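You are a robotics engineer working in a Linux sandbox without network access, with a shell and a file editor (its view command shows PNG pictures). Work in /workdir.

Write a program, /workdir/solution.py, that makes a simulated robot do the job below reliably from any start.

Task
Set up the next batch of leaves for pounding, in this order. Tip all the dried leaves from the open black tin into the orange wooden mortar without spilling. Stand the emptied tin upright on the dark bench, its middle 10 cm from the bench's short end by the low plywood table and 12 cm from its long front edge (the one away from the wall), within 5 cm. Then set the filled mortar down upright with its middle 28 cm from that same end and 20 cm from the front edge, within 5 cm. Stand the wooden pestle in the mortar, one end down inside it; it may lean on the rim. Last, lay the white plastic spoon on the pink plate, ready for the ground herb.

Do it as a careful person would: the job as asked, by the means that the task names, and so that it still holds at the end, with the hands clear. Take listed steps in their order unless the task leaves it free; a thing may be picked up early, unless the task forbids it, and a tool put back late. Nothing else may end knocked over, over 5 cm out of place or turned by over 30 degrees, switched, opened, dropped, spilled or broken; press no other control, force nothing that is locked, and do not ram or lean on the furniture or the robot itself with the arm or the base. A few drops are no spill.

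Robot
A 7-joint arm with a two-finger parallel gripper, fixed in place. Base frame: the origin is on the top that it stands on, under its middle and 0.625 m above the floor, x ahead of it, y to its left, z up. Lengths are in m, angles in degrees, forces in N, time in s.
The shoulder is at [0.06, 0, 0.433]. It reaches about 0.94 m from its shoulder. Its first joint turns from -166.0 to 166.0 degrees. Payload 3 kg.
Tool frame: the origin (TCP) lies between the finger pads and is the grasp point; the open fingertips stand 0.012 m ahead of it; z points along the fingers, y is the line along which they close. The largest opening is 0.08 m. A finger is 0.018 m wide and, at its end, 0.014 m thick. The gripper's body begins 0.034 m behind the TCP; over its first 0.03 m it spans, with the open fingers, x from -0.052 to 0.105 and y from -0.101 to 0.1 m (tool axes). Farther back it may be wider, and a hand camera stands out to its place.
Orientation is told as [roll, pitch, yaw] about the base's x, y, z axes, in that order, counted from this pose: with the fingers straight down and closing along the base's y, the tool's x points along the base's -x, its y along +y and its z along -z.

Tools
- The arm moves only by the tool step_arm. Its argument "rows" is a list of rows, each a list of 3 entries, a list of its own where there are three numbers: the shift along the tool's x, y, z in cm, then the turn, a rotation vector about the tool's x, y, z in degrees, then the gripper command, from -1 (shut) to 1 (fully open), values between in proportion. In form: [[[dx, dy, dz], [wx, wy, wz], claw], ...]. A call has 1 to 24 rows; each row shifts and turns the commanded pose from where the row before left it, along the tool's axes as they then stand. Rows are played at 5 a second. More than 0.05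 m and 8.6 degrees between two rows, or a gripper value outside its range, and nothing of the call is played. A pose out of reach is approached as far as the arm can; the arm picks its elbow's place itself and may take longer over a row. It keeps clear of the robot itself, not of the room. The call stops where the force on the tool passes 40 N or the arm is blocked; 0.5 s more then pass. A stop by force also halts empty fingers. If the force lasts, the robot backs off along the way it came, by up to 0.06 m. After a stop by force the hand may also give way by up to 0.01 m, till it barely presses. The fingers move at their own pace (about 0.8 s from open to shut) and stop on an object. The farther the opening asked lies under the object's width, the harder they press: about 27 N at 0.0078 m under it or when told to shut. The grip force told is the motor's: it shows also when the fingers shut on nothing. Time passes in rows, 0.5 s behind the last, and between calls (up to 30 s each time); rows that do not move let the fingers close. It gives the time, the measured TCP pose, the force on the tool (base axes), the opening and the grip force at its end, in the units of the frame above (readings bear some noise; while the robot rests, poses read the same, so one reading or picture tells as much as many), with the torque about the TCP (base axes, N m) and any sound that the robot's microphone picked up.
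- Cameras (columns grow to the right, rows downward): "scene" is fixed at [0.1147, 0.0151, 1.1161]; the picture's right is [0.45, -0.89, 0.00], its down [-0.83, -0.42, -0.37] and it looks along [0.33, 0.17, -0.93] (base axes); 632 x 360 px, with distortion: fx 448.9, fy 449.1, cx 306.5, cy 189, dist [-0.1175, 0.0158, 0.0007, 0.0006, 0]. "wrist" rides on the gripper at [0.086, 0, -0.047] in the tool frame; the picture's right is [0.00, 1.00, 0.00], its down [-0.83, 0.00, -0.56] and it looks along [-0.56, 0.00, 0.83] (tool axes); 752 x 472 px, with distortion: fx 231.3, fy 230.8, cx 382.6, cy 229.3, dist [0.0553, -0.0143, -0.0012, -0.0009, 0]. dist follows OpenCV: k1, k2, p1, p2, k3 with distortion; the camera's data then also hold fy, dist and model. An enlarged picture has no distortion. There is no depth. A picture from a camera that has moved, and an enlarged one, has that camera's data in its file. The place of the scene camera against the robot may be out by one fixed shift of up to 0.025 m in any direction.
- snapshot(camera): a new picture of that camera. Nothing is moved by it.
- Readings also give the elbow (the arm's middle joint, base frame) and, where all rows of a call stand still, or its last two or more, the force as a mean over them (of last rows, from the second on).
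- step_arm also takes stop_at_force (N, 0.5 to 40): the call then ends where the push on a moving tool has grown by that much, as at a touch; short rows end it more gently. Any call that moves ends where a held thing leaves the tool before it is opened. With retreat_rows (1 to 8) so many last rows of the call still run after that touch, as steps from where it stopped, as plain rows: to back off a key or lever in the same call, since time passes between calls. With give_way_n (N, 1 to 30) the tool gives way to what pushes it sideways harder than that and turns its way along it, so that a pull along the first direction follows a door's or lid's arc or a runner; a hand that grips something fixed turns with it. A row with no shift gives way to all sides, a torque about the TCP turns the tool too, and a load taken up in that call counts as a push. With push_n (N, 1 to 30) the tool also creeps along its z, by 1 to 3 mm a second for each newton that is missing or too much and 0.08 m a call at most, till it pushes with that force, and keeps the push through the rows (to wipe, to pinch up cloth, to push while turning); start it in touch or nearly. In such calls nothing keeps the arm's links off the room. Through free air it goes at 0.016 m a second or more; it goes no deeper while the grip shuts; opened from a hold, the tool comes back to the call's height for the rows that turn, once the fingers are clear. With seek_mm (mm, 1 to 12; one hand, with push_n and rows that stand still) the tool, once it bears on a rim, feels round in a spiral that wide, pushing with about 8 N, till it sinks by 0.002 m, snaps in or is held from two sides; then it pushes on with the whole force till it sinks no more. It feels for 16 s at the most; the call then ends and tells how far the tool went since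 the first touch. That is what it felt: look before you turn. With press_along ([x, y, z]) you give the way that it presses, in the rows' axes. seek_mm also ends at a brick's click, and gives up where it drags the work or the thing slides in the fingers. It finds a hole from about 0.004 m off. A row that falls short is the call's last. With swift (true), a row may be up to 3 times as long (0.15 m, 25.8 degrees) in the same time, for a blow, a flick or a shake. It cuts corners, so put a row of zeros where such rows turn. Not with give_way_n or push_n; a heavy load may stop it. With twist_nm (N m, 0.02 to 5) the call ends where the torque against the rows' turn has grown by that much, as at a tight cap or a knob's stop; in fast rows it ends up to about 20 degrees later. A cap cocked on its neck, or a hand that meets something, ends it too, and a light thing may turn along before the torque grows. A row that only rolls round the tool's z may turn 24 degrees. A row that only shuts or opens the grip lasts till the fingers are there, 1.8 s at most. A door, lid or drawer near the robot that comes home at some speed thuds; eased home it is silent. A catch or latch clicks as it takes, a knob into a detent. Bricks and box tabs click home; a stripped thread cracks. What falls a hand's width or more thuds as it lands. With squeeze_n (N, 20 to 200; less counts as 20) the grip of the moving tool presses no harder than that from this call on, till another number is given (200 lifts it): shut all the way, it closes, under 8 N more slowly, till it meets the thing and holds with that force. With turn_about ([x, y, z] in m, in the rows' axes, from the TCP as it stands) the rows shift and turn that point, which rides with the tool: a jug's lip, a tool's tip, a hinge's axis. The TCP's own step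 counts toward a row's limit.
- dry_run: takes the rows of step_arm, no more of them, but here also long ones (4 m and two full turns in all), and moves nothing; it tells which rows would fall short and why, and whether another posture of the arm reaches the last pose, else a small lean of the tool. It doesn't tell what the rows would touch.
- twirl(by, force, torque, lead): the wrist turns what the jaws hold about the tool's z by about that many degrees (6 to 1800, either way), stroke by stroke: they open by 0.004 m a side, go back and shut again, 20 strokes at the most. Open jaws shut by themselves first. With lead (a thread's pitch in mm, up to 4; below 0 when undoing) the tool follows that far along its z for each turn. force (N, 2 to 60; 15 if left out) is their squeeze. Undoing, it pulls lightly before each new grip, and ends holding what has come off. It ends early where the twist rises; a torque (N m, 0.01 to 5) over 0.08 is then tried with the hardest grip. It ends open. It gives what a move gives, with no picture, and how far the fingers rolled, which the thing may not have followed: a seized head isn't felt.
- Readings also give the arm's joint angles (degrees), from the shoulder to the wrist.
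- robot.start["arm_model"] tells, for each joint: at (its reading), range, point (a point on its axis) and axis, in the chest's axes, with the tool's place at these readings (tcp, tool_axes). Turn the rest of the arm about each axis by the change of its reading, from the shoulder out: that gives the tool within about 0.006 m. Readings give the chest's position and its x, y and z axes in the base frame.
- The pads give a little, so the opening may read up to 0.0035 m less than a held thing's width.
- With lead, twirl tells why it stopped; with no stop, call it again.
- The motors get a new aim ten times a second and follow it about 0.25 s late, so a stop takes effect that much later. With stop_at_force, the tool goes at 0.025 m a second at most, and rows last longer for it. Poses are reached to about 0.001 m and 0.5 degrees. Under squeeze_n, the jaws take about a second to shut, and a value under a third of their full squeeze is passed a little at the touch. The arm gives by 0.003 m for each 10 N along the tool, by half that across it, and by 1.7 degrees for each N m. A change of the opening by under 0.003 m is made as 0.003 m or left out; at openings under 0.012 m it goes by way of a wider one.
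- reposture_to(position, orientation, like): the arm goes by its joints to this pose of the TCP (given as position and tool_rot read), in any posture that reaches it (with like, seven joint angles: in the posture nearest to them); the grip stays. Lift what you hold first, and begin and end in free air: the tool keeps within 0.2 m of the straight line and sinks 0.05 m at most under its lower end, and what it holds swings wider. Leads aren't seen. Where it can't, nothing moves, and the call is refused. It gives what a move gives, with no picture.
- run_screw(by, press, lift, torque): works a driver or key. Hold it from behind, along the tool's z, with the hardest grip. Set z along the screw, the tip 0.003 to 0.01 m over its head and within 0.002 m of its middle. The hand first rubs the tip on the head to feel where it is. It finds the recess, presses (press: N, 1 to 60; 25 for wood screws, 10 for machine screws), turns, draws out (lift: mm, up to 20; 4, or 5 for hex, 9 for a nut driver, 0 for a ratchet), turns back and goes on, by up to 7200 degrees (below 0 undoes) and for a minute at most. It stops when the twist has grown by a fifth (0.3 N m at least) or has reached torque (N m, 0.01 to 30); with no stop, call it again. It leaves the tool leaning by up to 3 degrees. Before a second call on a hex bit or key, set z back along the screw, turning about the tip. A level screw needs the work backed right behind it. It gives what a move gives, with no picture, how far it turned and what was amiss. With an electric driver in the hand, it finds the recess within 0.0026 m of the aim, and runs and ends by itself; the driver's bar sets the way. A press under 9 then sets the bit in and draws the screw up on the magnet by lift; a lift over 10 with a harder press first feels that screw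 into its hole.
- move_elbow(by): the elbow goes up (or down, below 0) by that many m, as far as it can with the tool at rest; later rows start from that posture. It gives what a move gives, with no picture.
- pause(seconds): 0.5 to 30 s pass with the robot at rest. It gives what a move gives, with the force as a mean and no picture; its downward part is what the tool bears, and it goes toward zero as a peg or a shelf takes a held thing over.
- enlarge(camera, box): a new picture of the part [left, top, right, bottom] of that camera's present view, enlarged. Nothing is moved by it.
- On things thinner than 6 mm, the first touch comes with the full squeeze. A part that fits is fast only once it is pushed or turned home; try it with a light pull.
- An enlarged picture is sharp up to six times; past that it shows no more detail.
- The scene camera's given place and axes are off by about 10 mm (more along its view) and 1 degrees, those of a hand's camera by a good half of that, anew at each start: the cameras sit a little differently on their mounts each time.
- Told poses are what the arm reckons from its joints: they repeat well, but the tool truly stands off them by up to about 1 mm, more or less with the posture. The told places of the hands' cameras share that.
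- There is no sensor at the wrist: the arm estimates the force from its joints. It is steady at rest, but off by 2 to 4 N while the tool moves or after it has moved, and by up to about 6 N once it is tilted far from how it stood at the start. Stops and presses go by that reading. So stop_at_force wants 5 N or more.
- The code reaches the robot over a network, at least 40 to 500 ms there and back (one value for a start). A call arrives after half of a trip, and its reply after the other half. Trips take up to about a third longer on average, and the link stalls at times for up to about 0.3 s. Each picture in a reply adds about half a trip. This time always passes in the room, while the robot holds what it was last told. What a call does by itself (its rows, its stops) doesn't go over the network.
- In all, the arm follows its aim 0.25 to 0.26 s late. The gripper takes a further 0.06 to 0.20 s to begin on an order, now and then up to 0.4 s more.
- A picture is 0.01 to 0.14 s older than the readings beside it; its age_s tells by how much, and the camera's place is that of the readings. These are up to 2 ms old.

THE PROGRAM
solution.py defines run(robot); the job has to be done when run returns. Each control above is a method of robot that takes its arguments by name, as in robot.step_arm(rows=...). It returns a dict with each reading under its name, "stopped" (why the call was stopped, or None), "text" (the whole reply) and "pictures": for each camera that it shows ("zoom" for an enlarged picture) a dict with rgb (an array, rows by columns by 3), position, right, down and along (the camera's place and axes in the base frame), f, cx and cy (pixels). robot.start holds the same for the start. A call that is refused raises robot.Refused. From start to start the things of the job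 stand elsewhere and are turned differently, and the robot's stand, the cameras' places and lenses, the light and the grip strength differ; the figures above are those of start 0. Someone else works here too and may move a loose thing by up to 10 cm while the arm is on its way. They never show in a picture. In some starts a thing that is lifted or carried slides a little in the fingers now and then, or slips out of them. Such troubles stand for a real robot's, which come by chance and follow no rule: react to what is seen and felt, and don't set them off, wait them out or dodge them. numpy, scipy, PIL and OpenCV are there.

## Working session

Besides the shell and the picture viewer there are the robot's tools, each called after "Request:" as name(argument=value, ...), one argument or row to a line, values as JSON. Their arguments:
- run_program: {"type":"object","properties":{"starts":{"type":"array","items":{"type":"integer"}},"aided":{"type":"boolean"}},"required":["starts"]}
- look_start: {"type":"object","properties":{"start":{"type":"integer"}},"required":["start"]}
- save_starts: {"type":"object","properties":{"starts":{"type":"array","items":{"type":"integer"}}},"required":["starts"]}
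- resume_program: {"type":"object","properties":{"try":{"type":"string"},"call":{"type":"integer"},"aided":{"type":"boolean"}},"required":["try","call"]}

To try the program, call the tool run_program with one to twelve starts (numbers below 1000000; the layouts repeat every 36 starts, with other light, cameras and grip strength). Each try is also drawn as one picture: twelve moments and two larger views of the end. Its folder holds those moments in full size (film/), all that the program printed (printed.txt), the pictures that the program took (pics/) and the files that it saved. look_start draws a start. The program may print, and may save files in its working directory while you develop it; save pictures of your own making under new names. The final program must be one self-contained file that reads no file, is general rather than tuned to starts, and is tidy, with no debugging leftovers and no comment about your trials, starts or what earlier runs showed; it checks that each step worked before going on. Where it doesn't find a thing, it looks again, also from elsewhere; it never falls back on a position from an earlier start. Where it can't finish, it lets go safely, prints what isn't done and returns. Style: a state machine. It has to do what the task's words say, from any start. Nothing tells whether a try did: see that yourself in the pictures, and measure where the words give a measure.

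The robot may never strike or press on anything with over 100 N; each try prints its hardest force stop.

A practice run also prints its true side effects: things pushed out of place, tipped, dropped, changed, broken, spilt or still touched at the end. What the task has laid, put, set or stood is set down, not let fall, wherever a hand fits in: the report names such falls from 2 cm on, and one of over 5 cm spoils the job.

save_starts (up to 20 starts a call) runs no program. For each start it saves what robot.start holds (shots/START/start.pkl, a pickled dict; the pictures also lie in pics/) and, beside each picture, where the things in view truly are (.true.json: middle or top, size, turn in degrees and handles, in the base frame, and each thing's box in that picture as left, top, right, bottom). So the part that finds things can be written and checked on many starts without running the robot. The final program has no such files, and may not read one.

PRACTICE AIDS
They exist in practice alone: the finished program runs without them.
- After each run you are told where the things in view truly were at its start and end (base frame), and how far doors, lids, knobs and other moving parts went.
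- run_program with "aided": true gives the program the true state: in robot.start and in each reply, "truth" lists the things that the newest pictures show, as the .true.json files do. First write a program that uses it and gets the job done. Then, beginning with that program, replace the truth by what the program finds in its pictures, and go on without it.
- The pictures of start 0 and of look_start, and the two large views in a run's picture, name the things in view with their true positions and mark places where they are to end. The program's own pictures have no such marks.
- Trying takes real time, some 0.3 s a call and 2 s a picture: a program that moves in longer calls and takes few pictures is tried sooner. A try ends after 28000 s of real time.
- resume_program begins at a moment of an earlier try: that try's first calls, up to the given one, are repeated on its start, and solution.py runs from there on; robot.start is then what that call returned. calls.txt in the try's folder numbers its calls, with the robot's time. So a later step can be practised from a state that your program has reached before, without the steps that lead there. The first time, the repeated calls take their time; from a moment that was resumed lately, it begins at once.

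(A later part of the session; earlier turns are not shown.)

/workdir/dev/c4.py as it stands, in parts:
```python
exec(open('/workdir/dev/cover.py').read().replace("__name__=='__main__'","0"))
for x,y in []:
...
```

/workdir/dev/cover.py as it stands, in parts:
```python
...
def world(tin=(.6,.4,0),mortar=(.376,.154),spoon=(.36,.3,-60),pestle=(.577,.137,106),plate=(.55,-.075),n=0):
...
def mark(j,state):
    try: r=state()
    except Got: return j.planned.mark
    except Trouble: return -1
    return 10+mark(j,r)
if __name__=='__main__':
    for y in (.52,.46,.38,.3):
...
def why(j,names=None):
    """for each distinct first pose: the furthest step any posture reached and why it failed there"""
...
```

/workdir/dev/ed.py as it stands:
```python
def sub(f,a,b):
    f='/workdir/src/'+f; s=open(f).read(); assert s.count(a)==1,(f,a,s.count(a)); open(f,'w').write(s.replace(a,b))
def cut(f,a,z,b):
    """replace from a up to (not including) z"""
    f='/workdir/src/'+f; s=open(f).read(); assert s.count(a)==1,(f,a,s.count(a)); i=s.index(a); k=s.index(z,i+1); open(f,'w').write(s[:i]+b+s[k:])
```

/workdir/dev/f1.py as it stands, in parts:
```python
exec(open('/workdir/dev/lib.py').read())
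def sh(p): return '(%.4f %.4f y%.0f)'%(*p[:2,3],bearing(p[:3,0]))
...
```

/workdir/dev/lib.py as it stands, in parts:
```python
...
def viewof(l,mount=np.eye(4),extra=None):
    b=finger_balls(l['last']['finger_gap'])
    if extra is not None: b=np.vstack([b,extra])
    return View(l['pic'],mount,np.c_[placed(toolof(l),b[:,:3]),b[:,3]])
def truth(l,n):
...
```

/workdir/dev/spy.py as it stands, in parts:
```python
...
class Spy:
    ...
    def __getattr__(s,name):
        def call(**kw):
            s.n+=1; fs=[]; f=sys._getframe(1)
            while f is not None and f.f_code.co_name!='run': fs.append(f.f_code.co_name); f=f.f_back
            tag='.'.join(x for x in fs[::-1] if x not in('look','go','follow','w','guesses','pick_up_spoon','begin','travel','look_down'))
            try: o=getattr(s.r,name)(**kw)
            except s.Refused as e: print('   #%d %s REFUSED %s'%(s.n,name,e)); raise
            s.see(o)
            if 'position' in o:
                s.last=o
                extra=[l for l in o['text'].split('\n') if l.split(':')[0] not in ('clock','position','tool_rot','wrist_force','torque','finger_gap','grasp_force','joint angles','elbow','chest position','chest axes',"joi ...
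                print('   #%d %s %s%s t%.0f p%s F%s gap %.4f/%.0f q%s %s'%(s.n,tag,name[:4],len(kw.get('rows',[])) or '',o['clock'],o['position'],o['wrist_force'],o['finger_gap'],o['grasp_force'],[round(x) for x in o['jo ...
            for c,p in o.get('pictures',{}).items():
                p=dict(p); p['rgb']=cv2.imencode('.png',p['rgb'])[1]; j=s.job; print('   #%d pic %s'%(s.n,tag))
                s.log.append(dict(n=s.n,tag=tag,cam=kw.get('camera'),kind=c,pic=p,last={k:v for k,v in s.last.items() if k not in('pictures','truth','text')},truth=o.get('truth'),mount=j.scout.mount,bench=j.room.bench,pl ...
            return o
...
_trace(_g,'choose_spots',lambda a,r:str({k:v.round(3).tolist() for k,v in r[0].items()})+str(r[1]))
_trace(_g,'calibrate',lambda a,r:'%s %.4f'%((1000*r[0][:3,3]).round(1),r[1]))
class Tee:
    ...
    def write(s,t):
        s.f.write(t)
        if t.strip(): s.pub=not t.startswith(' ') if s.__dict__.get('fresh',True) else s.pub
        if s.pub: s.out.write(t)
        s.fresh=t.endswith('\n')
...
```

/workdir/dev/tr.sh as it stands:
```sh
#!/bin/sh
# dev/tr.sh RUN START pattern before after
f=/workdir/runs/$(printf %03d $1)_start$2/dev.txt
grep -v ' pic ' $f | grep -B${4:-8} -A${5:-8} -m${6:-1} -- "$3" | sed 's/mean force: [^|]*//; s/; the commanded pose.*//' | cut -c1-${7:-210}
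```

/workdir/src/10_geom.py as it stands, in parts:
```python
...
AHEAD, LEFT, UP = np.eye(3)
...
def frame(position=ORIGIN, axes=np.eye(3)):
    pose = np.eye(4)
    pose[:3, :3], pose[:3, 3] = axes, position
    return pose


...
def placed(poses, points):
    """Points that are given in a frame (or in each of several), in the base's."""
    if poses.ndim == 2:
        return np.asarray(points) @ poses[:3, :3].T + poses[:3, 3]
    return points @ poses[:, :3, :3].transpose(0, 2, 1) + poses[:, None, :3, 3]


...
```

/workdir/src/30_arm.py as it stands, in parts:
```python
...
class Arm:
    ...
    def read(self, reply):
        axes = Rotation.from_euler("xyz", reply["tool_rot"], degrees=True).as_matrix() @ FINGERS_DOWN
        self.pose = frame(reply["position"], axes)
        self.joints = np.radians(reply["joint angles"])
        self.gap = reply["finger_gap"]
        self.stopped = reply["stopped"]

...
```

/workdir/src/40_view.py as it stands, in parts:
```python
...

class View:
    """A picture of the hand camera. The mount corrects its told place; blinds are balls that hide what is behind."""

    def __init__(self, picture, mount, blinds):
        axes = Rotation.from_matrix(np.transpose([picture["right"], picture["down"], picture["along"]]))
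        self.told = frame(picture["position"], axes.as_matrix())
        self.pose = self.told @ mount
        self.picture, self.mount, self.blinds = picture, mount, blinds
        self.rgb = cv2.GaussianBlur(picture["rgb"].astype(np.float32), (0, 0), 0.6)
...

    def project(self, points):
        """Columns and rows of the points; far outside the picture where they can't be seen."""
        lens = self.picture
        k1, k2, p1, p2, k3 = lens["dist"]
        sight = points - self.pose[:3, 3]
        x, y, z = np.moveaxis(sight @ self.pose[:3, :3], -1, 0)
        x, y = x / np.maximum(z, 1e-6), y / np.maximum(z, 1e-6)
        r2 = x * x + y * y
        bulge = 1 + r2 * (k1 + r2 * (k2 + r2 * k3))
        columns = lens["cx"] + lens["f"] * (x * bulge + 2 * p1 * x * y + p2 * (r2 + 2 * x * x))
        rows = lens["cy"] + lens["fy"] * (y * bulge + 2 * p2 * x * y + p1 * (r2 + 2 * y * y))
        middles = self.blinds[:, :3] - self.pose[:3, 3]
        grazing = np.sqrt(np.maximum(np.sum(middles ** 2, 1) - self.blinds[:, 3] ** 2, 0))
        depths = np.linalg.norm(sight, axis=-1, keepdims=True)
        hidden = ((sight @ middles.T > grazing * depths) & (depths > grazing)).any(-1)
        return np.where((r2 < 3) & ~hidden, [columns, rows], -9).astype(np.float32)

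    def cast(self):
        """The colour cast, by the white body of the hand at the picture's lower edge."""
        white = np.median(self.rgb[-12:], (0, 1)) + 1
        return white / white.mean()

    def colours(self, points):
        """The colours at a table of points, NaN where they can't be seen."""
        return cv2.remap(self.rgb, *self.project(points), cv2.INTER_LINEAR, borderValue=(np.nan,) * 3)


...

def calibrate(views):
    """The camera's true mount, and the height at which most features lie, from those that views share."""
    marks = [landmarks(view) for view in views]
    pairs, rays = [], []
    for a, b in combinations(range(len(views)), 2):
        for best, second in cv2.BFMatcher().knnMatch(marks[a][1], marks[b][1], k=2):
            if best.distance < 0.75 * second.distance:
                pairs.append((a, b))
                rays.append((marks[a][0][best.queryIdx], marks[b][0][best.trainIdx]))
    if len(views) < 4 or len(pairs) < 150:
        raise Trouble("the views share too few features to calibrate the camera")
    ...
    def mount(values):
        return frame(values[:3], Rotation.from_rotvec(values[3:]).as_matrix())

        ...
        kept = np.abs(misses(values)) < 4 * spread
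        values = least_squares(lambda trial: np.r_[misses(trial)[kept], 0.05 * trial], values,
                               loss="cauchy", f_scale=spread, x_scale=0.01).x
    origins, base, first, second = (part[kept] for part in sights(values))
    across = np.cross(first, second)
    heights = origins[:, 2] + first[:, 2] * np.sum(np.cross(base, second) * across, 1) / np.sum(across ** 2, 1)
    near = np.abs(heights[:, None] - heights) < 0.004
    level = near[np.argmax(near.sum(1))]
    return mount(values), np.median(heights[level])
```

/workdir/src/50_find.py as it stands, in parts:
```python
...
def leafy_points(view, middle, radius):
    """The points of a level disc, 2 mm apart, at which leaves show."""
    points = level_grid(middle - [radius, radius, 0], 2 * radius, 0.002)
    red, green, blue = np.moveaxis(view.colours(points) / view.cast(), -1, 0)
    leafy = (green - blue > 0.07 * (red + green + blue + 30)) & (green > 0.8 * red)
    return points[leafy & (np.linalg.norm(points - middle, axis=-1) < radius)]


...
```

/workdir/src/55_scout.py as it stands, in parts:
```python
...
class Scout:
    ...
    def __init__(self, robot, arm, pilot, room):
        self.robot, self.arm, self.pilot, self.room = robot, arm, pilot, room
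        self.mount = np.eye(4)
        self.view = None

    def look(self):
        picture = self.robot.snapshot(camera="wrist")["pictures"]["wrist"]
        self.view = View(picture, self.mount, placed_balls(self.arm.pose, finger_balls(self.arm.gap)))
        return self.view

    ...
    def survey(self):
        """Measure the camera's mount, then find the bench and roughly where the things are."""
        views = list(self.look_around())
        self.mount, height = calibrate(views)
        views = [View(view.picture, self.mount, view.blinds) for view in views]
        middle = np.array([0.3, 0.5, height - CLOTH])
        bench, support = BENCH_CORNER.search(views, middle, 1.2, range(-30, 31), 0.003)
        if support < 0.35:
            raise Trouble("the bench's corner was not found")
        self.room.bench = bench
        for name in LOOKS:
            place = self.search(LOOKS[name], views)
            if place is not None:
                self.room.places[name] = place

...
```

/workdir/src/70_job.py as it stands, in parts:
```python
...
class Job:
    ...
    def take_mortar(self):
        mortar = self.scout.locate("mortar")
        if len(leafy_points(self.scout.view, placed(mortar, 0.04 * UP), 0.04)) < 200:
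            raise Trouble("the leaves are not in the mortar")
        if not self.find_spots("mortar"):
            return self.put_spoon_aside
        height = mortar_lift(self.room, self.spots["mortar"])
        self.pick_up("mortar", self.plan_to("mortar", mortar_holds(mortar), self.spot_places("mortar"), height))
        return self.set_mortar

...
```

```bash
cd /workdir; grep -v ' pic ' runs/014_start75/dev.txt | sed 's/mean force: [^|]*//; s/; the commanded pose.*//' | awk '/DROP stand_tin/{f=1} f' | grep -v '> settle\|> support\|look_from' | head -90 | cut -c1-200
```

```text
DROP stand_tin.carry 9 15
   !! #52 dried leaf tin [0.425, 0.107, 0.325] -> [0.376, 0.344, 0.184] yaw -108.0 tilt 5 rel [0.155 0.04  0.074] was [ 0.019 -0.     0.037]
   !! #52 plastic spoon [0.346, 0.323, 0.126] -> [0.338, 0.316, 0.126] yaw -67.0 tilt 6 rel [0.195 0.077 0.126] was [ 0.165 -0.216  0.194]
   #52 stand_tin.carry step12 t130 p[0.387, 0.3843, 0.3558] F[-2.5, -0.5, 2.6] gap 0.0800/0 q[32, 23, 1, 107, 43, 100, -144] heard: thud
   #53 stand_tin.carry step2 t132 p[0.3875, 0.3838, 0.3554] F[-2.4, -0.9, 1.5] gap 0.0000/29 q[32, 23, 1, 107, 43, 100, -144] 
stand_tin: the arm was stopped: the held thing left the tool (dev)
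   #54 recover.set_gap step2 t133 p[0.3875, 0.3838, 0.3554] F[-2.4, -1.0, 1.4] gap 0.0000/29 q[32, 23, 1, 107, 43, 100, -144] 
  > play n12 ok12 best 1.00
   #55 recover.back_off step12 t137 p[0.4384, 0.3684, 0.5221] F[-2.2, -1.7, 2.5] gap 0.0000/29 q[25, 20, 2, 88, 44, 120, -131] 
  > search MORTAR_RIM (0.3766 0.1539 0.124 y4) s0.79
  > search SPOON (0.3365 0.3148 0.124 y-66) s0.80
  > choose_spots {'tin': [0.353, 0.452, 0.124], 'mortar': [0.533, 0.372, 0.124]}True
  > search TIN_RIM (0.3790 0.3466 0.124 y72) s0.80
  > search TIN_RIM (0.3791 0.3469 0.124 y71) s0.72
  > leafy_points 0
  > play n3316 ok799 best 1.00
   #65 take_tin.pick_up.reposture repo t158 p[0.3793, 0.3471, 0.4133] F[-0.6, 0.4, -0.1] gap 0.0000/29 q[49, -12, -1, 134, 0, 57, -113] 
   #66 take_tin.pick_up step2 t160 p[0.379, 0.3472, 0.4134] F[-1.0, 1.6, 0.2] gap 0.0000/30 q[49, -12, -1, 134, 0, 57, -113] 
   #67 take_tin.pick_up.set_gap step2 t162 p[0.3791, 0.3463, 0.4128] F[-1.2, -0.9, -0.1] gap 0.0800/0 q[49, -12, -1, 135, 0, 57, -113] 
   #69 take_tin.pick_up step24 t168 p[0.3792, 0.3474, 0.2954] F[-0.7, -1.5, 0.8] gap 0.0800/0 q[48, -1, -1, 142, 0, 39, -114] 
   #70 take_tin.pick_up step5 t170 p[0.3794, 0.3478, 0.2735] F[-1.3, 0.1, -0.2] gap 0.0800/0 q[48, 2, -1, 142, 0, 36, -114] 
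   #72 take_tin.pick_up step14 t175 p[0.3786, 0.3458, 0.2128] F[-0.5, 0.0, 0.1] gap 0.0800/0 q[48, 11, 0, 143, 0, 26, -113] 
   #73 take_tin.pick_up.set_gap step2 t177 p[0.3786, 0.3459, 0.213] F[-0.3, 0.5, 0.0] gap 0.0747/37 q[48, 11, 0, 143, 0, 26, -113] 
   !! #75 dried leaf tin [0.377, 0.345, 0.183] -> [0.375, 0.347, 0.181] yaw -109.0 tilt 0 rel [-0.004  0.002  0.097] was [-0.001  0.001  0.03 ]
   !! #75 plastic spoon [0.337, 0.316, 0.126] -> [0.325, 0.31, 0.126] yaw -52.0 tilt 4 rel [-0.039  0.054  0.152] was [-0.03   0.042  0.087]
   #75 take_tin.pick_up step9 t179 p[0.3793, 0.3472, 0.2777] F[-0.5, 0.1, 0.0] gap 0.0029/0 q[47, 2, 1, 142, 0, 36, -113] stopped in row 5: the held thing left the tool
take_tin: the arm was stopped: stopped in row 5: the held thing left the tool
   #76 recover.set_gap step2 t181 p[0.3795, 0.3472, 0.2776] F[-0.3, -0.3, 0.2] gap 0.0000/29 q[47, 2, 1, 142, 0, 36, -113] 
  > play n12 ok12 best 1.00
   #77 recover.back_off step11 t184 p[0.3786, 0.3469, 0.4782] F[-0.5, -0.4, -0.9] gap 0.0000/29 q[46, -15, 1, 128, 0, 67, -114] 
  > search MORTAR_RIM (0.3764 0.1537 0.124 y1) s0.79
  > search SPOON (0.3251 0.3101 0.124 y-51) s0.88
  > choose_spots {'tin': [0.353, 0.452, 0.124], 'mortar': [0.533, 0.372, 0.124]}True
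  > search TIN_RIM (0.3761 0.3469 0.124 y71) s0.72
  > leafy_points 0
  > play n3316 ok846 best 1.00
   #84 take_tin.pick_up.reposture repo t201 p[0.3755, 0.3467, 0.413] F[-0.2, 0.3, -0.8] gap 0.0000/29 q[45, -12, 2, 135, 0, 57, -24] 
   #85 take_tin.pick_up step2 t203 p[0.377, 0.3469, 0.413] F[-0.1, 0.0, -0.3] gap 0.0000/29 q[45, -12, 2, 135, 0, 57, -24] 
   #86 take_tin.pick_up.set_gap step2 t205 p[0.3769, 0.347, 0.4134] F[-0.7, -0.4, 1.1] gap 0.0800/0 q[45, -12, 2, 135, 1, 57, -24] 
   #88 take_tin.pick_up step24 t211 p[0.3764, 0.3467, 0.3006] F[-0.2, -1.2, 0.4] gap 0.0800/0 q[45, -2, 3, 142, 0, 39, -24] 
   #89 take_tin.pick_up step6 t214 p[0.3764, 0.347, 0.2741] F[-0.9, -0.5, 0.7] gap 0.0800/0 q[44, 2, 3, 143, 0, 35, -23] 
   #91 take_tin.pick_up step14 t218 p[0.3765, 0.3469, 0.2129] F[-1.4, -1.1, 0.9] gap 0.0800/0 q[44, 11, 3, 143, -2, 26, -22] 
   #92 take_tin.pick_up.set_gap step2 t220 p[0.3766, 0.3461, 0.2133] F[-0.4, -1.1, 0.6] gap 0.0735/37 q[44, 10, 3, 143, -2, 26, -22] 
   #94 take_tin.pick_up step9 t223 p[0.3762, 0.347, 0.307] F[0.6, 0.1, 0.1] gap 0.0047/0 q[43, -2, 4, 142, 0, 40, -24] stopped in row 6: the held thing left the tool
take_tin: the arm was stopped: stopped in row 6: the held thing left the tool
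   #95 recover.set_gap step2 t224 p[0.3763, 0.347, 0.3071] F[0.7, 0.1, 0.4] gap 0.0000/27 q[43, -2, 4, 142, 0, 40, -24] 
  > play n12 ok12 best 1.00
   #96 recover.back_off step10 t227 p[0.3757, 0.3465, 0.4769] F[-0.8, 0.1, 0.6] gap 0.0000/27 q[43, -16, 5, 129, 1, 67, -25] 
  > search MORTAR_RIM (0.3767 0.1537 0.124 y1) s0.79
  > search SPOON (0.3258 0.3098 0.124 y-51) s0.87
  > choose_spots {'tin': [0.353, 0.452, 0.124], 'mortar': [0.533, 0.372, 0.124]}True
  > search TIN_RIM (0.3776 0.3458 0.124 y71) s0.70
  > leafy_points 0
  > play n3316 ok835 best 1.00
   #103 take_tin.pick_up.reposture repo t244 p[0.3778, 0.3459, 0.413] F[-1.3, -0.5, -0.6] gap 0.0000/27 q[45, -12, 3, 135, 1, 57, -24] 
   #104 take_tin.pick_up step2 t245 p[0.3778, 0.3458, 0.4131] F[-0.7, -0.8, -0.4] gap 0.0000/28 q[45, -12, 3, 135, 1, 57, -24] 
   #105 take_tin.pick_up.set_gap step2 t247 p[0.3775, 0.3458, 0.413] F[-1.2, 0.2, 0.2] gap 0.0798/0 q[45, -12, 3, 135, 1, 57, -24] 
   #107 take_tin.pick_up step24 t253 p[0.378, 0.3462, 0.2958] F[-0.6, 0.0, 1.0] gap 0.0798/0 q[44, -1, 4, 142, 0, 39, -24] 
   #108 take_tin.pick_up step5 t255 p[0.3778, 0.3464, 0.2733] F[-2.1, 0.3, -0.2] gap 0.0798/0 q[44, 2, 4, 143, 0, 35, -24] 
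   #110 take_tin.pick_up step14 t260 p[0.3781, 0.3459, 0.2133] F[-0.6, -0.6, 0.4] gap 0.0798/0 q[48, 10, 0, 143, 0, 26, -24] 
   #111 take_tin.pick_up.set_gap step2 t261 p[0.378, 0.3459, 0.2135] F[-0.1, -0.5, 0.5] gap 0.0735/37 q[48, 10, 0, 143, 0, 26, -24] 
   !! #113 dried leaf tin [0.378, 0.346, 0.181] -> [0.388, 0.342, 0.181] yaw -108.0 tilt 0 rel [ 0.001 -0.011  0.144] was [-0.     0.     0.032]
   #113 take_tin.pick_up step9 t264 p[0.3769, 0.3454, 0.3253] F[0.1, -0.3, 0.2] gap 0.0063/0 q[47, -5, 1, 142, 0, 43, -24] stopped in row 7: the held thing left the tool
take_tin: the arm was stopped: stopped in row 7: the held thing left the tool
   #114 recover.set_gap step2 t266 p[0.3768, 0.3454, 0.3252] F[-0.3, 0.2, 0.2] gap 0.0000/26 q[47, -5, 1, 142, 0, 43, -24] 
  > play n12 ok12 best 1.00
   #115 recover.back_off step12 t269 p[0.3767, 0.3446, 0.5253] F[-0.2, -1.9, 0.2] gap 0.0000/26 q[46, -17, 2, 123, 0, 73, -24] 
  > search MORTAR_RIM (0.3765 0.1539 0.124 y2) s0.79
  > search SPOON (0.3255 0.3102 0.124 y-51) s0.86
  > choose_spots {'tin': [0.353, 0.452, 0.124], 'mortar': [0.533, 0.372, 0.124]}True
  > search TIN_RIM (0.3890 0.3414 0.124 y72) s0.71
  > leafy_points 0
  > play n3264 ok807 best 1.00
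   #122 take_tin.pick_up.reposture repo t283 p[0.3891, 0.3413, 0.4133] F[0.9, 0.7, 0.7] gap 0.0000/27 q[44, -12, 2, 134, 0, 57, 64] 
   #123 take_tin.pick_up step2 t284 p[0.3891, 0.3415, 0.4132] F[1.0, 0.6, 0.5] gap 0.0000/26 q[44, -11, 2, 134, 0, 57, 64] 
   #124 take_tin.pick_up.set_gap step2 t287 p[0.3892, 0.3416, 0.4133] F[0.2, 0.4, 1.4] gap 0.0800/0 q[44, -11, 2, 134, 1, 57, 63] 
   #126 take_tin.pick_up step24 t293 p[0.3893, 0.3413, 0.3004] F[-0.6, -1.1, 1.2] gap 0.0800/0 q[43, -1, 3, 141, 0, 39, 64] 
   #127 take_tin.pick_up step6 t295 p[0.3895, 0.3412, 0.2738] F[0.4, -1.0, 1.0] gap 0.0800/0 q[43, 2, 3, 142, 0, 35, 64] 
   #129 take_tin.pick_up step14 t300 p[0.3895, 0.3408, 0.2124] F[-1.1, -1.7, 0.0] gap 0.0800/0 q[43, 11, 3, 142, -2, 26, 66] 
   #130 take_tin.pick_up.set_gap step2 t302 p[0.3896, 0.3409, 0.2126] F[0.0, -1.4, 0.0] gap 0.0735/37 q[43, 11, 3, 142, -2, 27, 65] 
   #132 take_tin.pick_up step9 t305 p[0.3879, 0.341, 0.3534] F[-0.3, 0.0, -2.2] gap 0.0735/37 q[42, -7, 4, 139, 0, 48, 64] 
  > play n27 ok15 best 1.00
   #133 stand_tin.carry step24 t311 p[0.3526, 0.4519, 0.3533] F[-0.2, -1.6, -3.0] gap 0.0735/37 q[47, 4, 10, 126, 0, 50, -83] 
  > follow_tin d[2.5 0.  0.2] a0
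   #135 stand_tin.set_down.touch_down step6 t315 p[0.3509, 0.4541, 0.2623] F[0.6, -1.4, -1.7] gap 0.0735/36 q[54, 13, 3, 129, -1, 38, -82] 
   #136 stand_tin.set_down.touch_down step17 t319 p[0.3507, 0.4545, 0.213] F[-0.7, -0.6, -1.9] gap 0.0735/37 q[54, 19, 3, 130, -2, 31, -81] stopped in row 15: the force on the tool changed by as much 
  > touch_down -0.3 mm
   #137 stand_tin.set_down.let_go.set_gap step2 t321 p[0.3507, 0.4546, 0.2131] F[-0.9, -0.6, 0.5] gap 0.0800/0 q[54, 19, 3, 130, -2, 31, -81] 
   #138 stand_tin.set_down.let_go step10 t324 p[0.3514, 0.4538, 0.3831] F[-1.2, -0.1, -0.1] gap 0.0800/0 q[52, 2, 5, 124, 0, 54, -82] 
  > search TIN_RIM (0.3538 0.4524 0.124 y50) s0.68
```

```bash
cd /workdir; for f in runs/0{09,10,11,12,14}_start*/dev.txt; do n=$(dirname $f | cut -d/ -f2); c=$(grep -c 'left the tool' $f); echo "$n mod8=$(( ${n##*start} % 8 )) left=$c $(grep 'follow_tin\|follow_pestle' $f | sed 's/  > follow_//; s/ d/ /' | tr -s ' ' | tr '\n' ';' | cut -c1-230) td: $(grep '> touch_down' $f | awk '{printf "%s ", $3}')"; done
```

```text
009_start0 mod8=0 left=0 tin [-0.3 0. 0.6] a0;tin [ 0.1 0. -0.1] a0;tin [-0.8 0. 0.1] a0;tin [ 0.7 0. -0.1] a0;pestle [-4. 0. 0.] a0;pestle [-6. 0. 0.] a0; td: -0.1 -0.7 6.9 -1.0 -0.9 
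010_start16 mod8=0 left=0 tin [-1.4 0. 0.4] a3;tin [-0.5 0. 0.3] a0;tin [ 1.5 0. -1.5] a2;tin [-0. 0. -0.] a1;pestle [-2. 0. 0.] a2;pestle [-2. 0. 0.] a0; td: 12.9 -1.1 6.6 0.7 1.0 
010_start19 mod8=3 left=2 tin [-3.6 0. -1. ] a2;tin [-1.1 0. 1.1] a4;tin [0.4 0. 1.3] a5;tin [ 0.4 0. -0.4] a0;pestle [-4. 0. 0.] a6;pestle [-4. 0. 0.] a4; td: -0.0 -1.5 6.5 0.3 0.8 
010_start29 mod8=5 left=0 tin [-2.7 0. 2.3] a2;tin [-1.9 0. 1.3] a3;tin [0.9 0. 0.5] a2;tin [ 0.8 0. -0.3] a1;pestle [-2. 0. 0.] a2;pestle [0. 0. 0.] a2; td: 0.3 -1.4 3.9 1.1 1.6 
010_start34 mod8=2 left=0 tin [0.2 0. 0.1] a1;tin [1.2 0. 0.2] a1;tin [-0.2 0. 0.2] a0;tin [ 0.1 0. -0.2] a1;pestle [-6. 0. 0.] a4;pestle [-6. 0. 0.] a4; td: 0.5 7.9 7.9 0.5 0.6 
010_start5 mod8=5 left=0 tin [-1.2 0. 0.3] a2;tin [-0.1 0. -0. ] a0;tin [ 0.2 0. -0.1] a1;tin [0.5 0. 0.1] a1;pestle [0. 0. 0.] a0;pestle [-2. 0. 0.] a0; td: -0.1 -0.4 4.5 0.0 0.4 
010_start7 mod8=7 left=0 tin [-1.6 0. 0.7] a1;tin [-0.1 0. 0.2] a1;tin [-0.1 0. -1. ] a0;tin [1.5 0. 0.1] a1;pestle [-4. 0. 0.] a2;pestle [-2. 0. 0.] a2; td: 0.2 -0.3 2.8 0.7 0.9 
011_start37 mod8=5 left=0 tin [-0.4 0. 1.2] a2;tin [-0.1 0. 0.3] a0;tin [-0.3 0. 0.4] a0;tin [ 0.7 0. -0.3] a0;pestle [-6. 0. 0.] a2;pestle [-6. 0. 0.] a2; td: 0.5 6.4 6.7 -0.1 0.3 
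011_start38 mod8=6 left=0 tin [-1.5 0. 1.2] a4;tin [-0.9 0. 0.3] a1;tin [ 1.6 0. -1. ] a3;tin [0.2 0. 0. ] a1;pestle [-4. 0. 0.] a0;pestle [-2. 0. 0.] a2; td: 0.1 -0.7 2.9 -0.2 0.3 
011_start39 mod8=7 left=0 tin [-3.2 0. 0.8] a4;tin [0.6 0. 0.7] a2;tin [-1.7 0. 0.6] a8;tin [ 2.9 0. -0.4] a2;pestle [-4. 0. 0.] a2;pestle [-2. 0. 0.] a2; td: -0.3 -0.4 3.5 -0.3 -0.3 
011_start44 mod8=4 left=0 tin [ 1.4 0. -0.2] a1;tin [0.4 0. 0. ] a0;tin [-0.2 0. 0.2] a0;tin [ 0.1 0. -0.3] a0;pestle [-2. 0. 0.] a2;pestle [-2. 0. 0.] a2; td: 0.3 -0.5 4.9 1.0 1.4 
011_start45 mod8=5 left=0 tin [-0.9 0. 0.4] a1;tin [-0.6 0. -0.4] a0;tin [ 0.4 0. -0.3] a1;tin [ 1.5 0. -0.2] a1;pestle [-4. 0. 0.] a0;pestle [-10. 0. 0.] a2; td: 1.2 -0.5 9.9 0.0 0.2 
011_start46 mod8=6 left=0  td: 
011_start48 mod8=0 left=0 tin [-2.5 0. 1.5] a2;tin [0.2 0. 0.2] a0;tin [ 0.4 0. -1. ] a1;tin [ 0.7 0. -0.3] a0;pestle [-6. 0. 0.] a0;pestle [-6. 0. 0.] a0; td: -0.2 0.4 7.2 0.0 0.5 
011_start49 mod8=1 left=0 tin [-1.9 0. 0.6] a3;tin [-0.1 0. -0.5] a1;tin [ 2.1 0. -0.7] a3;tin [-0.2 0. 0.6] a1;pestle [-4. 0. 0.] a2;pestle [-2. 0. 0.] a2; td: -0.3 -0.4 4.9 0.6 1.5 
011_start50 mod8=2 left=0 tin [-0.4 0. 1.9] a1;tin [-1.6 0. -0.1] a2;tin [ 1.7 0. -1. ] a3;tin [ 0.9 0. -0.1] a0;pestle [-6. 0. 0.] a2;pestle [-4. 0. 0.] a4; td: 0.2 -0.4 3.9 0.7 0.5 
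011_start51 mod8=3 left=2 tin [-2.9 0. 1.3] a3;tin [-0.1 0. 0.3] a1;tin [-2.9 0. 1.3] a2;tin [ 2.6 0. -0. ] a4;pestle [-6. 0. 0.] a0;pestle [-6. 0. 0.] a0; td: 0.1 17.2 7.7 0.6 0.8 
012_start42 mod8=2 left=0 tin [-4. 0. 8.1] a2;tin [ 0.1 0. -0.1] a0;tin [2.8 0. 0.8] a4;tin [-1.5 0. 1.4] a5;pestle [0. 0. 0.] a0;pestle [-2. 0. 0.] a0; td: 1.3 -0.4 5.3 -0.2 -0.3 
012_start46 mod8=6 left=0 tin [-0.1 0. 2.1] a2;tin [-0.9 0. 0.6] a0;tin [ 1.7 0. -1.6] a4;tin [-0.2 0. -0.3] a0;pestle [-4. 0. 0.] a2;pestle [-4. 0. 0.] a0; td: -0.0 -0.7 5.6 0.6 0.7 
012_start47 mod8=7 left=0 tin [-0.5 0. 1.7] a1;tin [-2. 0. -0.1] a2;tin [0.1 0. 0.3] a0;tin [ 0.4 0. -0.5] a1;tin [1. 0. 0.7] a1;pestle [-4. 0. 0.] a2;pestle [-2. 0. 0.] a0; td: -1.1 4.5 -0.2 4.1 1.2 1.4 
012_start51 mod8=3 left=2 tin [-0.7 0. 1. ] a2;tin [-0.8 0. 0.2] a0;tin [ 1.7 0. -1.7] a2; td: 
012_start59 mod8=3 left=0 tin [-0.9 0. 0.7] a1;tin [-1.6 0. 0.5] a1;tin [-0.7 0. 0.5] a1;tin [ 0.9 0. -1.5] a2;tin [0.1 0. 0.1] a1;pestle [-4. 0. 0.] a2;pestle [-2. 0. 0.] a2; td: -0.9 0.8 -0.1 2.8 1.5 1.9 
012_start62 mod8=6 left=0 tin [-3.8 0. 10. ] a3;tin [-0.3 0. -0.1] a1;tin [ 0.7 0. -0.1] a1;tin [1.4 0. 0.5] a1;pestle [-2. 0. 0.] a2;pestle [-2. 0. 0.] a0; td: -0.0 -0.8 4.7 0.4 0.6 
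012_start67 mod8=3 left=0 tin [-4.7 0. 3.2] a4;tin [0.4 0. 0.4] a1;tin [-0.6 0. 1. ] a1;tin [0.9 0. 1.5] a1; td: -0.3 33.5 33.6 34.6 35.3 35.1 34.8 34.6 34.7 34.6 34.5 
012_start71 mod8=7 left=0 tin [0.1 0. 0.3] a4;tin [-0.3 0. 0.3] a1;tin [1. 0. 0.1] a4;tin [ 0.8 0. -0.7] a1;pestle [-4. 0. 0.] a0;pestle [-4. 0. 0.] a0; td: 0.9 -0.5 5.8 0.7 1.2 
014_start67 mod8=3 left=7 tin [-2.1 0. 2.9] a5;tin [ 1.2 0. -0.2] a1;tin [-1.8 0. 1. ] a0;tin [-0.5 0. 0.5] a0;pestle [-2. 0. 0.] a2;pestle [-2. 0. 0.] a0; td: -0.9 -0.1 4.9 0.1 4.6 0.0 
014_start72 mod8=0 left=1 tin [ 0.1 0. -0.2] a1;tin [ 0.4 0. -0.4] a1;tin [-0.6 0. 0.7] a1;tin [ 1.4 0. -3.1] a1; td: 3.1 
014_start75 mod8=3 left=12 tin [-3.2 0. 6.7] a6;tin [-2.6 0. 1.2] a2;tin [ 0.9 0. -1.4] a1;tin [2.5 0. 0.2] a0; td: -0.3 0.5 
014_start81 mod8=1 left=2 tin [-1.5 0. 3.2] a2;tin [-0.9 0. 2. ] a5;tin [ 0.7 0. -1.4] a1;tin [0. 0. 0.] a0; td: 2.8 5.9 
014_start86 mod8=6 left=3 tin [-1.8 0. 1.5] a4;tin [-2.3 0. -0.7] a3;tin [ 0.5 0. -0. ] a2;tin [ 3.2 0. -0.6] a5;pestle [-4. 0. 0.] a4;pestle [-2. 0. 0.] a2; td: 3.1 -1.0 5.1 0.4 0.8 0.5 
014_start92 mod8=4 left=3 tin [-1.5 0. 0.7] a1;tin [ 0.1 0. -0.2] a0;tin [-0.2 0. -0.1] a0;tin [0. 0. 0.] a0;pestle [-4. 0. 0.] a0;pestle [-6. 0. 0.] a0; td: -2.2 -0.5 6.0 0.3 1.2 1.2 
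```

```bash
cd /workdir; dev/tr.sh 12 51 'left the tool' 7 12; for r in "10 19" "11 51" "14 67"; do echo "== $r"; dev/tr.sh $r 'take_pestle: the arm' 5 0 9 | grep -v '> '; done; dev/tr.sh 14 75 'take_pestle: the arm' 5 0 9 | grep -v '> '
```

```text
   #48 pour.tilt step24 t100 p[0.3764, 0.1736, 0.3053] F[-0.3, -0.4, -5.1] gap 0.0734/35 q[55, 25, 0, 127, -45, 112, -43] 
   #49 pour.tilt step3 t102 p[0.3734, 0.1774, 0.3029] F[-0.4, -0.3, -6.7] gap 0.0734/35 q[56, 28, 0, 125, -45, 115, -40] 
   #50 pour paus t103 p[0.3734, 0.1773, 0.3029] F[-0.3, -0.3, -6.4] gap 0.0734/35 q[56, 28, 0, 125, -45, 115, -40] 
   #51 pour.tilt step23 t108 p[0.4441, 0.1054, 0.3513] F[0.2, -1.5, -5.2] gap 0.0734/35 q[19, 20, -10, 109, 11, 113, -174] 
  > follow_tin d[ 1.7  0.  -1.7] a2
  > play n27 ok7 best 0.79
   !! #53 dried leaf tin [0.424, 0.105, 0.324] -> [0.461, 0.416, 0.161] yaw -109.0 tilt 90 rel [0.208 0.003 0.012] was [0.015 0.001 0.031]
   #53 stand_tin.carry step16 t114 p[0.3772, 0.4508, 0.3484] F[0.6, -1.8, -3.0] gap 0.0000/11 q[38, 25, 1, 104, 48, 93, -138] heard: thud | stopped in row 16: the held thing left the tool
stand_tin: the arm was stopped: stopped in row 16: the held thing left the tool
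   #54 recover.set_gap step2 t115 p[0.3772, 0.4509, 0.3485] F[0.9, -2.0, -3.1] gap 0.0000/25 q[38, 25, 1, 104, 48, 93, -138] 
  > play n12 ok12 best 1.00
   #55 recover.back_off step11 t118 p[0.4266, 0.4324, 0.5182] F[0.7, -2.2, -4.2] gap 0.0000/24 q[31, 21, 2, 87, 48, 111, -125] 
   #56 take_tin.locate.look_from.reposture repo t120 p[0.3944, 0.3257, 0.4354] F[-0.4, 0.6, -2.2] gap 0.0000/26 q[38, 1, -1, 115, 17, 90, -84] 
   #57 take_tin.locate.look_from.reposture repo t122 p[0.3766, 0.2182, 0.3905] F[-1.7, 0.4, 0.0] gap 0.0000/25 q[36, -18, 5, 143, -14, 69, -43] 
   #58 take_tin.locate.look_from step2 t123 p[0.3765, 0.2179, 0.3902] F[-2.0, 0.5, -0.1] gap 0.0000/25 q[36, -18, 5, 143, -14, 69, -43] 
  > search MORTAR_RIM (0.3763 0.1536 0.124 y1) s0.79
  > search SPOON (0.3661 0.3218 0.124 y30) s0.84
  > choose_spots {'tin': [0.357, 0.461, 0.124], 'mortar': [0.532, 0.372, 0.124]}True
   #60 take_tin.locate.look_from.reposture repo t126 p[0.3588, 0.5223, 0.3906] F[-0.7, -0.1, -1.6] gap 0.0000/24 q[59, 22, 5, 92, -11, 84, -23] 
   #61 take_tin.locate.look_from step2 t127 p[0.3589, 0.5222, 0.3904] F[-0.6, -0.5, -1.3] gap 0.0000/25 q[59, 23, 5, 91, -11, 85, -24] 
== 10 19
   #97 take_pestle.pick_up step13 t168 p[0.5642, 0.1788, 0.1413] F[0.3, 1.1, -0.3] gap 0.0605/0 q[71, 42, -44, 126, 17, 29, 92] 
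   #98 take_pestle.pick_up.set_gap step2 t169 p[0.5642, 0.1788, 0.1412] F[1.4, 1.0, 0.4] gap 0.0318/34 q[70, 42, -44, 126, 18, 28, 91] 
   #99 take_pestle.pick_up step11 t170 p[0.5632, 0.1777, 0.2115] F[0.5, 1.6, -0.5] gap 0.0000/24 q[78, 34, -53, 129, 12, 35, 94] stopped in row 5: the held thing left the tool
take_pestle: the arm was stopped: stopped in row 5: the held thing left the tool
== 11 51
   #93 take_pestle.pick_up step14 t189 p[0.5662, 0.1764, 0.1408] F[-0.3, 0.4, -1.3] gap 0.0598/0 q[60, 37, -35, 127, 1, 27, 103] 
   #94 take_pestle.pick_up.set_gap step2 t190 p[0.5663, 0.1763, 0.1408] F[0.0, 0.5, -1.2] gap 0.0320/35 q[60, 37, -35, 127, 1, 27, 103] 
   #95 take_pestle.pick_up step11 t192 p[0.5657, 0.1767, 0.2162] F[-0.8, 1.3, -2.7] gap 0.0000/27 q[66, 26, -42, 129, -4, 35, 104] stopped in row 5: the held thing left the tool
take_pestle: the arm was stopped: stopped in row 5: the held thing left the tool
== 14 67
   #137 take_pestle.pick_up step14 t274 p[0.5636, 0.1782, 0.1411] F[-0.1, 0.1, 3.1] gap 0.0602/0 q[71, 42, -44, 126, 17, 29, 92] 
   #138 take_pestle.pick_up.set_gap step2 t276 p[0.5635, 0.1782, 0.1409] F[0.5, 0.0, 2.1] gap 0.0317/45 q[71, 42, -44, 126, 17, 29, 92] 
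   #139 take_pestle.pick_up step11 t277 p[0.5639, 0.1783, 0.2159] F[1.3, 0.4, 0.6] gap 0.0000/33 q[78, 33, -54, 129, 11, 36, 93] stopped in row 5: the held thing left the tool
take_pestle: the arm was stopped: stopped in row 5: the held thing left the tool
--
   #177 take_pestle.pick_up step14 t352 p[0.6718, 0.1521, 0.1414] F[2.1, -0.4, 1.3] gap 0.0602/0 q[30, 39, -16, 118, -14, 8, 52] 
   #178 take_pestle.pick_up.set_gap step2 t354 p[0.6719, 0.1521, 0.1417] F[1.9, 0.0, 0.8] gap 0.0320/44 q[30, 39, -16, 118, -14, 8, 52] 
   #179 take_pestle.pick_up step11 t355 p[0.6715, 0.1525, 0.2206] F[1.7, 1.3, -1.2] gap 0.0000/35 q[31, 28, -17, 121, -14, 17, 51] stopped in row 6: the held thing left the tool
take_pestle: the arm was stopped: stopped in row 6: the held thing left the tool
   #171 take_pestle.pick_up step13 t400 p[0.5672, 0.1772, 0.1409] F[-1.3, -0.4, -0.3] gap 0.0597/0 q[61, 37, -36, 127, 2, 27, 102] 
   #172 take_pestle.pick_up.set_gap step2 t402 p[0.567, 0.1773, 0.141] F[-1.8, -0.5, 0.1] gap 0.0319/37 q[61, 37, -36, 127, 2, 27, 102] 
   #173 take_pestle.pick_up step11 t404 p[0.5666, 0.177, 0.2454] F[-2.0, -0.3, -0.9] gap 0.0000/28 q[69, 23, -46, 128, -6, 39, 104] stopped in row 7: the held thing left the tool
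take_pestle: the arm was stopped: stopped in row 7: the held thing left the tool
--
   #186 take_pestle.pick_up step14 t431 p[0.5578, 0.1927, 0.1402] F[-0.1, -0.3, 0.1] gap 0.0593/0 q[32, 29, -9, 128, -12, 24, 106] 
   #187 take_pestle.pick_up.set_gap step2 t433 p[0.5577, 0.1927, 0.1401] F[-0.5, -0.1, 0.1] gap 0.0317/37 q[32, 29, -9, 128, -13, 24, 106] 
   #188 take_pestle.pick_up step11 t435 p[0.5567, 0.1923, 0.2277] F[-0.7, -0.3, -1.4] gap 0.0000/27 q[33, 17, -10, 130, -13, 34, 105] stopped in row 6: the held thing left the tool
take_pestle: the arm was stopped: stopped in row 6: the held thing left the tool
```

```bash
cd /workdir; cat > /tmp/e.py <<'E'
exec(open('/workdir/dev/ed.py').read())
sub('50_find.py','view.colours(points) / view.cast()','view.colours(points)')
cut('40_view.py','class View:','    def project(self, points):','''Calibration = namedtuple("Calibration", "mount cast", defaults=(np.eye(4), 1.0))


class View:
    """A picture of the hand camera, with its told place and its colours corrected.
    Blinds are balls that hide what is behind them."""

    def __init__(self, picture, calibration, blinds):
        axes = Rotation.from_matrix(np.transpose([picture["right"], picture["down"], picture["along"]]))
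        self.told = frame(picture["position"], axes.as_matrix())
        self.pose = self.told @ calibration.mount
        self.picture, self.calibration, self.blinds = picture, calibration, blinds
        self.rgb = cv2.GaussianBlur((picture["rgb"] / calibration.cast).astype(np.float32), (0, 0), 0.6)

    def past(self, balls):
        """The same view, with what lies behind these balls hidden too."""
        return View(self.picture, self.calibration, np.vstack([self.blinds, balls]))

''')
cut('40_view.py','    def cast(self):','    def colours(self, points):','')
sub('40_view.py','''def calibrate(views):
    """The camera's true mount, and the height at which most features lie, from those that views share."""
''','''def colour_cast(views):
    """By the white body of the hand, which shows along each picture's lower edge."""
    whites = np.array([np.median(view.picture["rgb"][-12:], (0, 1)) + 1 for view in views])
    return np.median(whites / whites.mean(1, keepdims=True), 0)


def calibrate(views):
    """The camera's calibration, and the height at which most features lie, from those that views share."""
''')
sub('40_view.py','return mount(values), np.median(heights[level])','return Calibration(mount(values), colour_cast(views)), np.median(heights[level])')
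sub('55_scout.py','self.mount = np.eye(4)','self.calibration = Calibration()')
sub('55_scout.py','View(picture, self.mount, placed','View(picture, self.calibration, placed')
sub('55_scout.py','''"""Measure the camera's mount, then''','''"""Calibrate the camera, then''')
sub('55_scout.py','self.mount, height = calibrate(views)','self.calibration, height = calibrate(views)')
sub('55_scout.py','View(view.picture, self.mount, view.blinds)','View(view.picture, self.calibration, view.blinds)')
sub('70_job.py','placed(mortar, 0.04 * UP), 0.04)) < 200','placed(mortar, 0.04 * UP), 0.022)) < 100')
s=open('/workdir/dev/spy.py').read()
s=s.replace('mount=j.scout.mount','mount=j.scout.calibration.mount,cast=j.scout.calibration.cast').replace('(1000*r[0][:3,3]).round(1)','(1000*r[0].mount[:3,3]).round(1)')
open('/workdir/dev/spy.py','w').write(s)
s=open('/workdir/dev/lib.py').read()
s=s.replace("return View(l['pic'],mount,","return View(l['pic'],Calibration(mount,l.get('cast',1.0)),")
open('/workdir/dev/lib.py','w').write(s)
E
python /tmp/e.py; cat > dev/c5.py <<'E'
exec(open('/workdir/dev/cover.py').read().replace("__name__=='__main__'","0"))
def w(p,spoon=(.36,.3,-60)):
    j=world(tin=(.35,.455,20),mortar=(.535,.375),spoon=spoon,pestle=p); j.step='pestle'; return j
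if __name__=='__main__':
    for p in ((.587,.184,-43),(.39,.429-.1,-101)):
        j=w(p); t=time.time(); print(p,mark(j,j.take_pestle),time.time()-t); why(j)
E
python dev/c5.py; grep 'search PESTLE \|!! .*pestle' runs/014_start81/dev.txt | cut -c1-150| head; grep 'search PESTLE \|!! .*pestle' runs/014_start75/dev.txt | cut -c1-150| head
```

```text
(0.587, 0.184, -43) 0.1316546970565556 0.8905432224273682
  heading  137 n 297 furthest 3 of 32 hand [-128  -38  134  108   46   67 -155] [((3, 'hand '), 270), ((2, 'link '), 27)]
  heading  137 n 297 furthest 4 of 32 hand [-124  -38  135  114   44   53 -153] [((4, 'hand '), 297)]
  heading  -43 n 297 furthest 5 of 32 hand [-109  -39  140  131   17   14   66] [((5, 'hand '), 162), ((4, 'limit q7 miss '), 81), ((5, 'limit q7 hand miss '), 54)]
  heading  -43 n 297 furthest 32 of 32 ok [((32, 'ok'), 94), ((24, 'miss '), 20), ((13, 'limit q7 miss '), 18)]
(0.39, 0.32899999999999996, -101) 0.9464189984597461 0.9033629894256592
  heading   79 n 297 furthest 32 of 32 ok [((5, 'limit q1 hand miss '), 81), ((32, 'ok'), 68), ((5, 'miss '), 27)]
  heading   79 n 297 furthest 32 of 32 ok [((7, 'stride miss '), 108), ((4, 'limit q1 '), 54), ((32, 'ok'), 51)]
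  heading -101 n 189 furthest 4 of 32 hand [  -1   36   53  121  -42   64 -179] [((4, 'hand '), 162), ((0, 'limit q7 '), 27)]
  heading -101 n 189 furthest 4 of 32 hand [  -2   29   50  128  -39   48 -183] [((4, 'hand '), 135), ((1, 'limit q7 '), 27), ((0, 'limit q1 '), 27)]
  > search PESTLE (0.5788 0.1348 0.141 y106) s0.69
  > search PESTLE (0.5781 0.1354 0.141 y106) s0.75
   !! #121 wooden pestle [0.578, 0.136, 0.313] -> [0.587, 0.184, 0.142] yaw -43.0 tilt 4 rel [-0.015 -0.016  0.192] was [-0.04   0.     0.013]
  > search PESTLE (0.5876 0.1833 0.141 y136) s0.72
  > search PESTLE (0.5878 0.1833 0.141 y136) s0.72
  > search PESTLE (0.5871 0.1834 0.141 y136) s0.71
  > search PESTLE (0.5868 0.1840 0.141 y136) s0.71
  > search PESTLE (0.5871 0.1839 0.141 y136) s0.72
  > search PESTLE (0.5871 0.1840 0.141 y136) s0.72
  > search PESTLE (0.5873 0.1836 0.141 y136) s0.72
  > search PESTLE (0.5784 0.1365 0.141 y106) s0.68
  > search PESTLE (0.5782 0.1361 0.141 y106) s0.73
   !! #173 wooden pestle [0.579, 0.137, 0.142] -> [0.572, 0.15, 0.142] yaw -71.0 tilt 13 rel [ 0.01  -0.002  0.106] was [-0.04   0.     0.014]
  > search PESTLE (0.5716 0.1515 0.141 y109) s0.73
   !! #188 wooden pestle [0.572, 0.151, 0.142] -> [0.568, 0.159, 0.142] yaw -70.0 tilt 4 rel [-0.02  -0.     0.091] was [-0.044  0.     0.006]
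  > search PESTLE (0.5675 0.1608 0.141 y110) s0.72
   !! #203 wooden pestle [0.567, 0.16, 0.312] -> [0.391, 0.428, 0.149] yaw -98.0 tilt 147 rel [-0.24   0.05   0.113] was [-0.041  0.001  0.006]
   !! #204 wooden pestle [0.391, 0.428, 0.149] -> [0.39, 0.429, 0.141] yaw -101.0 tilt 157 rel [-0.246  0.05   0.118] was [-0.24   0.05   0.113]
  > search PESTLE (0.3920 0.4288 0.141 y79) s0.56
  > search PESTLE (0.3921 0.4296 0.141 y79) s0.60
```

```bash
cd /workdir; cat > /tmp/a.py <<'E'
exec(open('/workdir/dev/c5.py').read().replace("if __name__=='__main__':","if 0:"))
print('yaw  ',np.arange(0,360,30))
for x,y in ((.38,.17),(.45,.17),(.52,.17),(.577,.137),(.64,.17),(.67,.14),(.4,.25),(.66,.24),(.55,.22),(.52,.08)):
    ms=[]
    for yaw in range(0,360,30):
        j=w((x,y,yaw)); ms.append(mark(j,j.take_pestle))
    print(x,y,np.array(ms).round(2),flush=True)
E
python /tmp/a.py
```

```text
yaw   [  0  30  60  90 120 150 180 210 240 270 300 330]
0.38 0.17 [0.97 0.97 0.61 0.34 0.34 0.26 0.97 0.97 0.61 0.34 0.34 0.34]
0.45 0.17 [0.97 0.97 0.34 0.34 0.57 0.34 0.97 0.97 0.34 0.34 0.34 0.34]
0.52 0.17 [0.97 0.74 0.97 0.34 0.34 0.97 0.97 0.74 0.97 0.34 0.34 0.97]
0.577 0.137 [0.96 0.34 0.92 0.86 0.82 0.97 0.96 0.34 0.34 0.34 0.34 0.97]
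0.64 0.17 [0.97 0.69 0.9  0.67 0.21 0.57 0.97 0.34 0.9  0.67 0.21 0.57]
0.67 0.14 [0.97 0.34 0.63 0.8  0.97 0.97 0.97 0.34 0.63 0.8  0.97 0.97]
0.4 0.25 [0.34 0.34 0.34 0.34 0.34 0.34 0.34 0.34 0.34 0.34 0.34 0.54]
0.66 0.24 [0.97 0.97 0.54 0.34 0.23 0.62 0.97 0.86 0.34 0.34 0.23 0.62]
0.55 0.22 [0.97 0.97 0.34 0.34 0.34 0.97 0.97 0.97 0.34 0.34 0.34 0.97]
0.52 0.08 [0.34 0.7  0.34 0.37 0.85 0.94 0.34 0.34 0.34 0.34 0.34 0.94]
```

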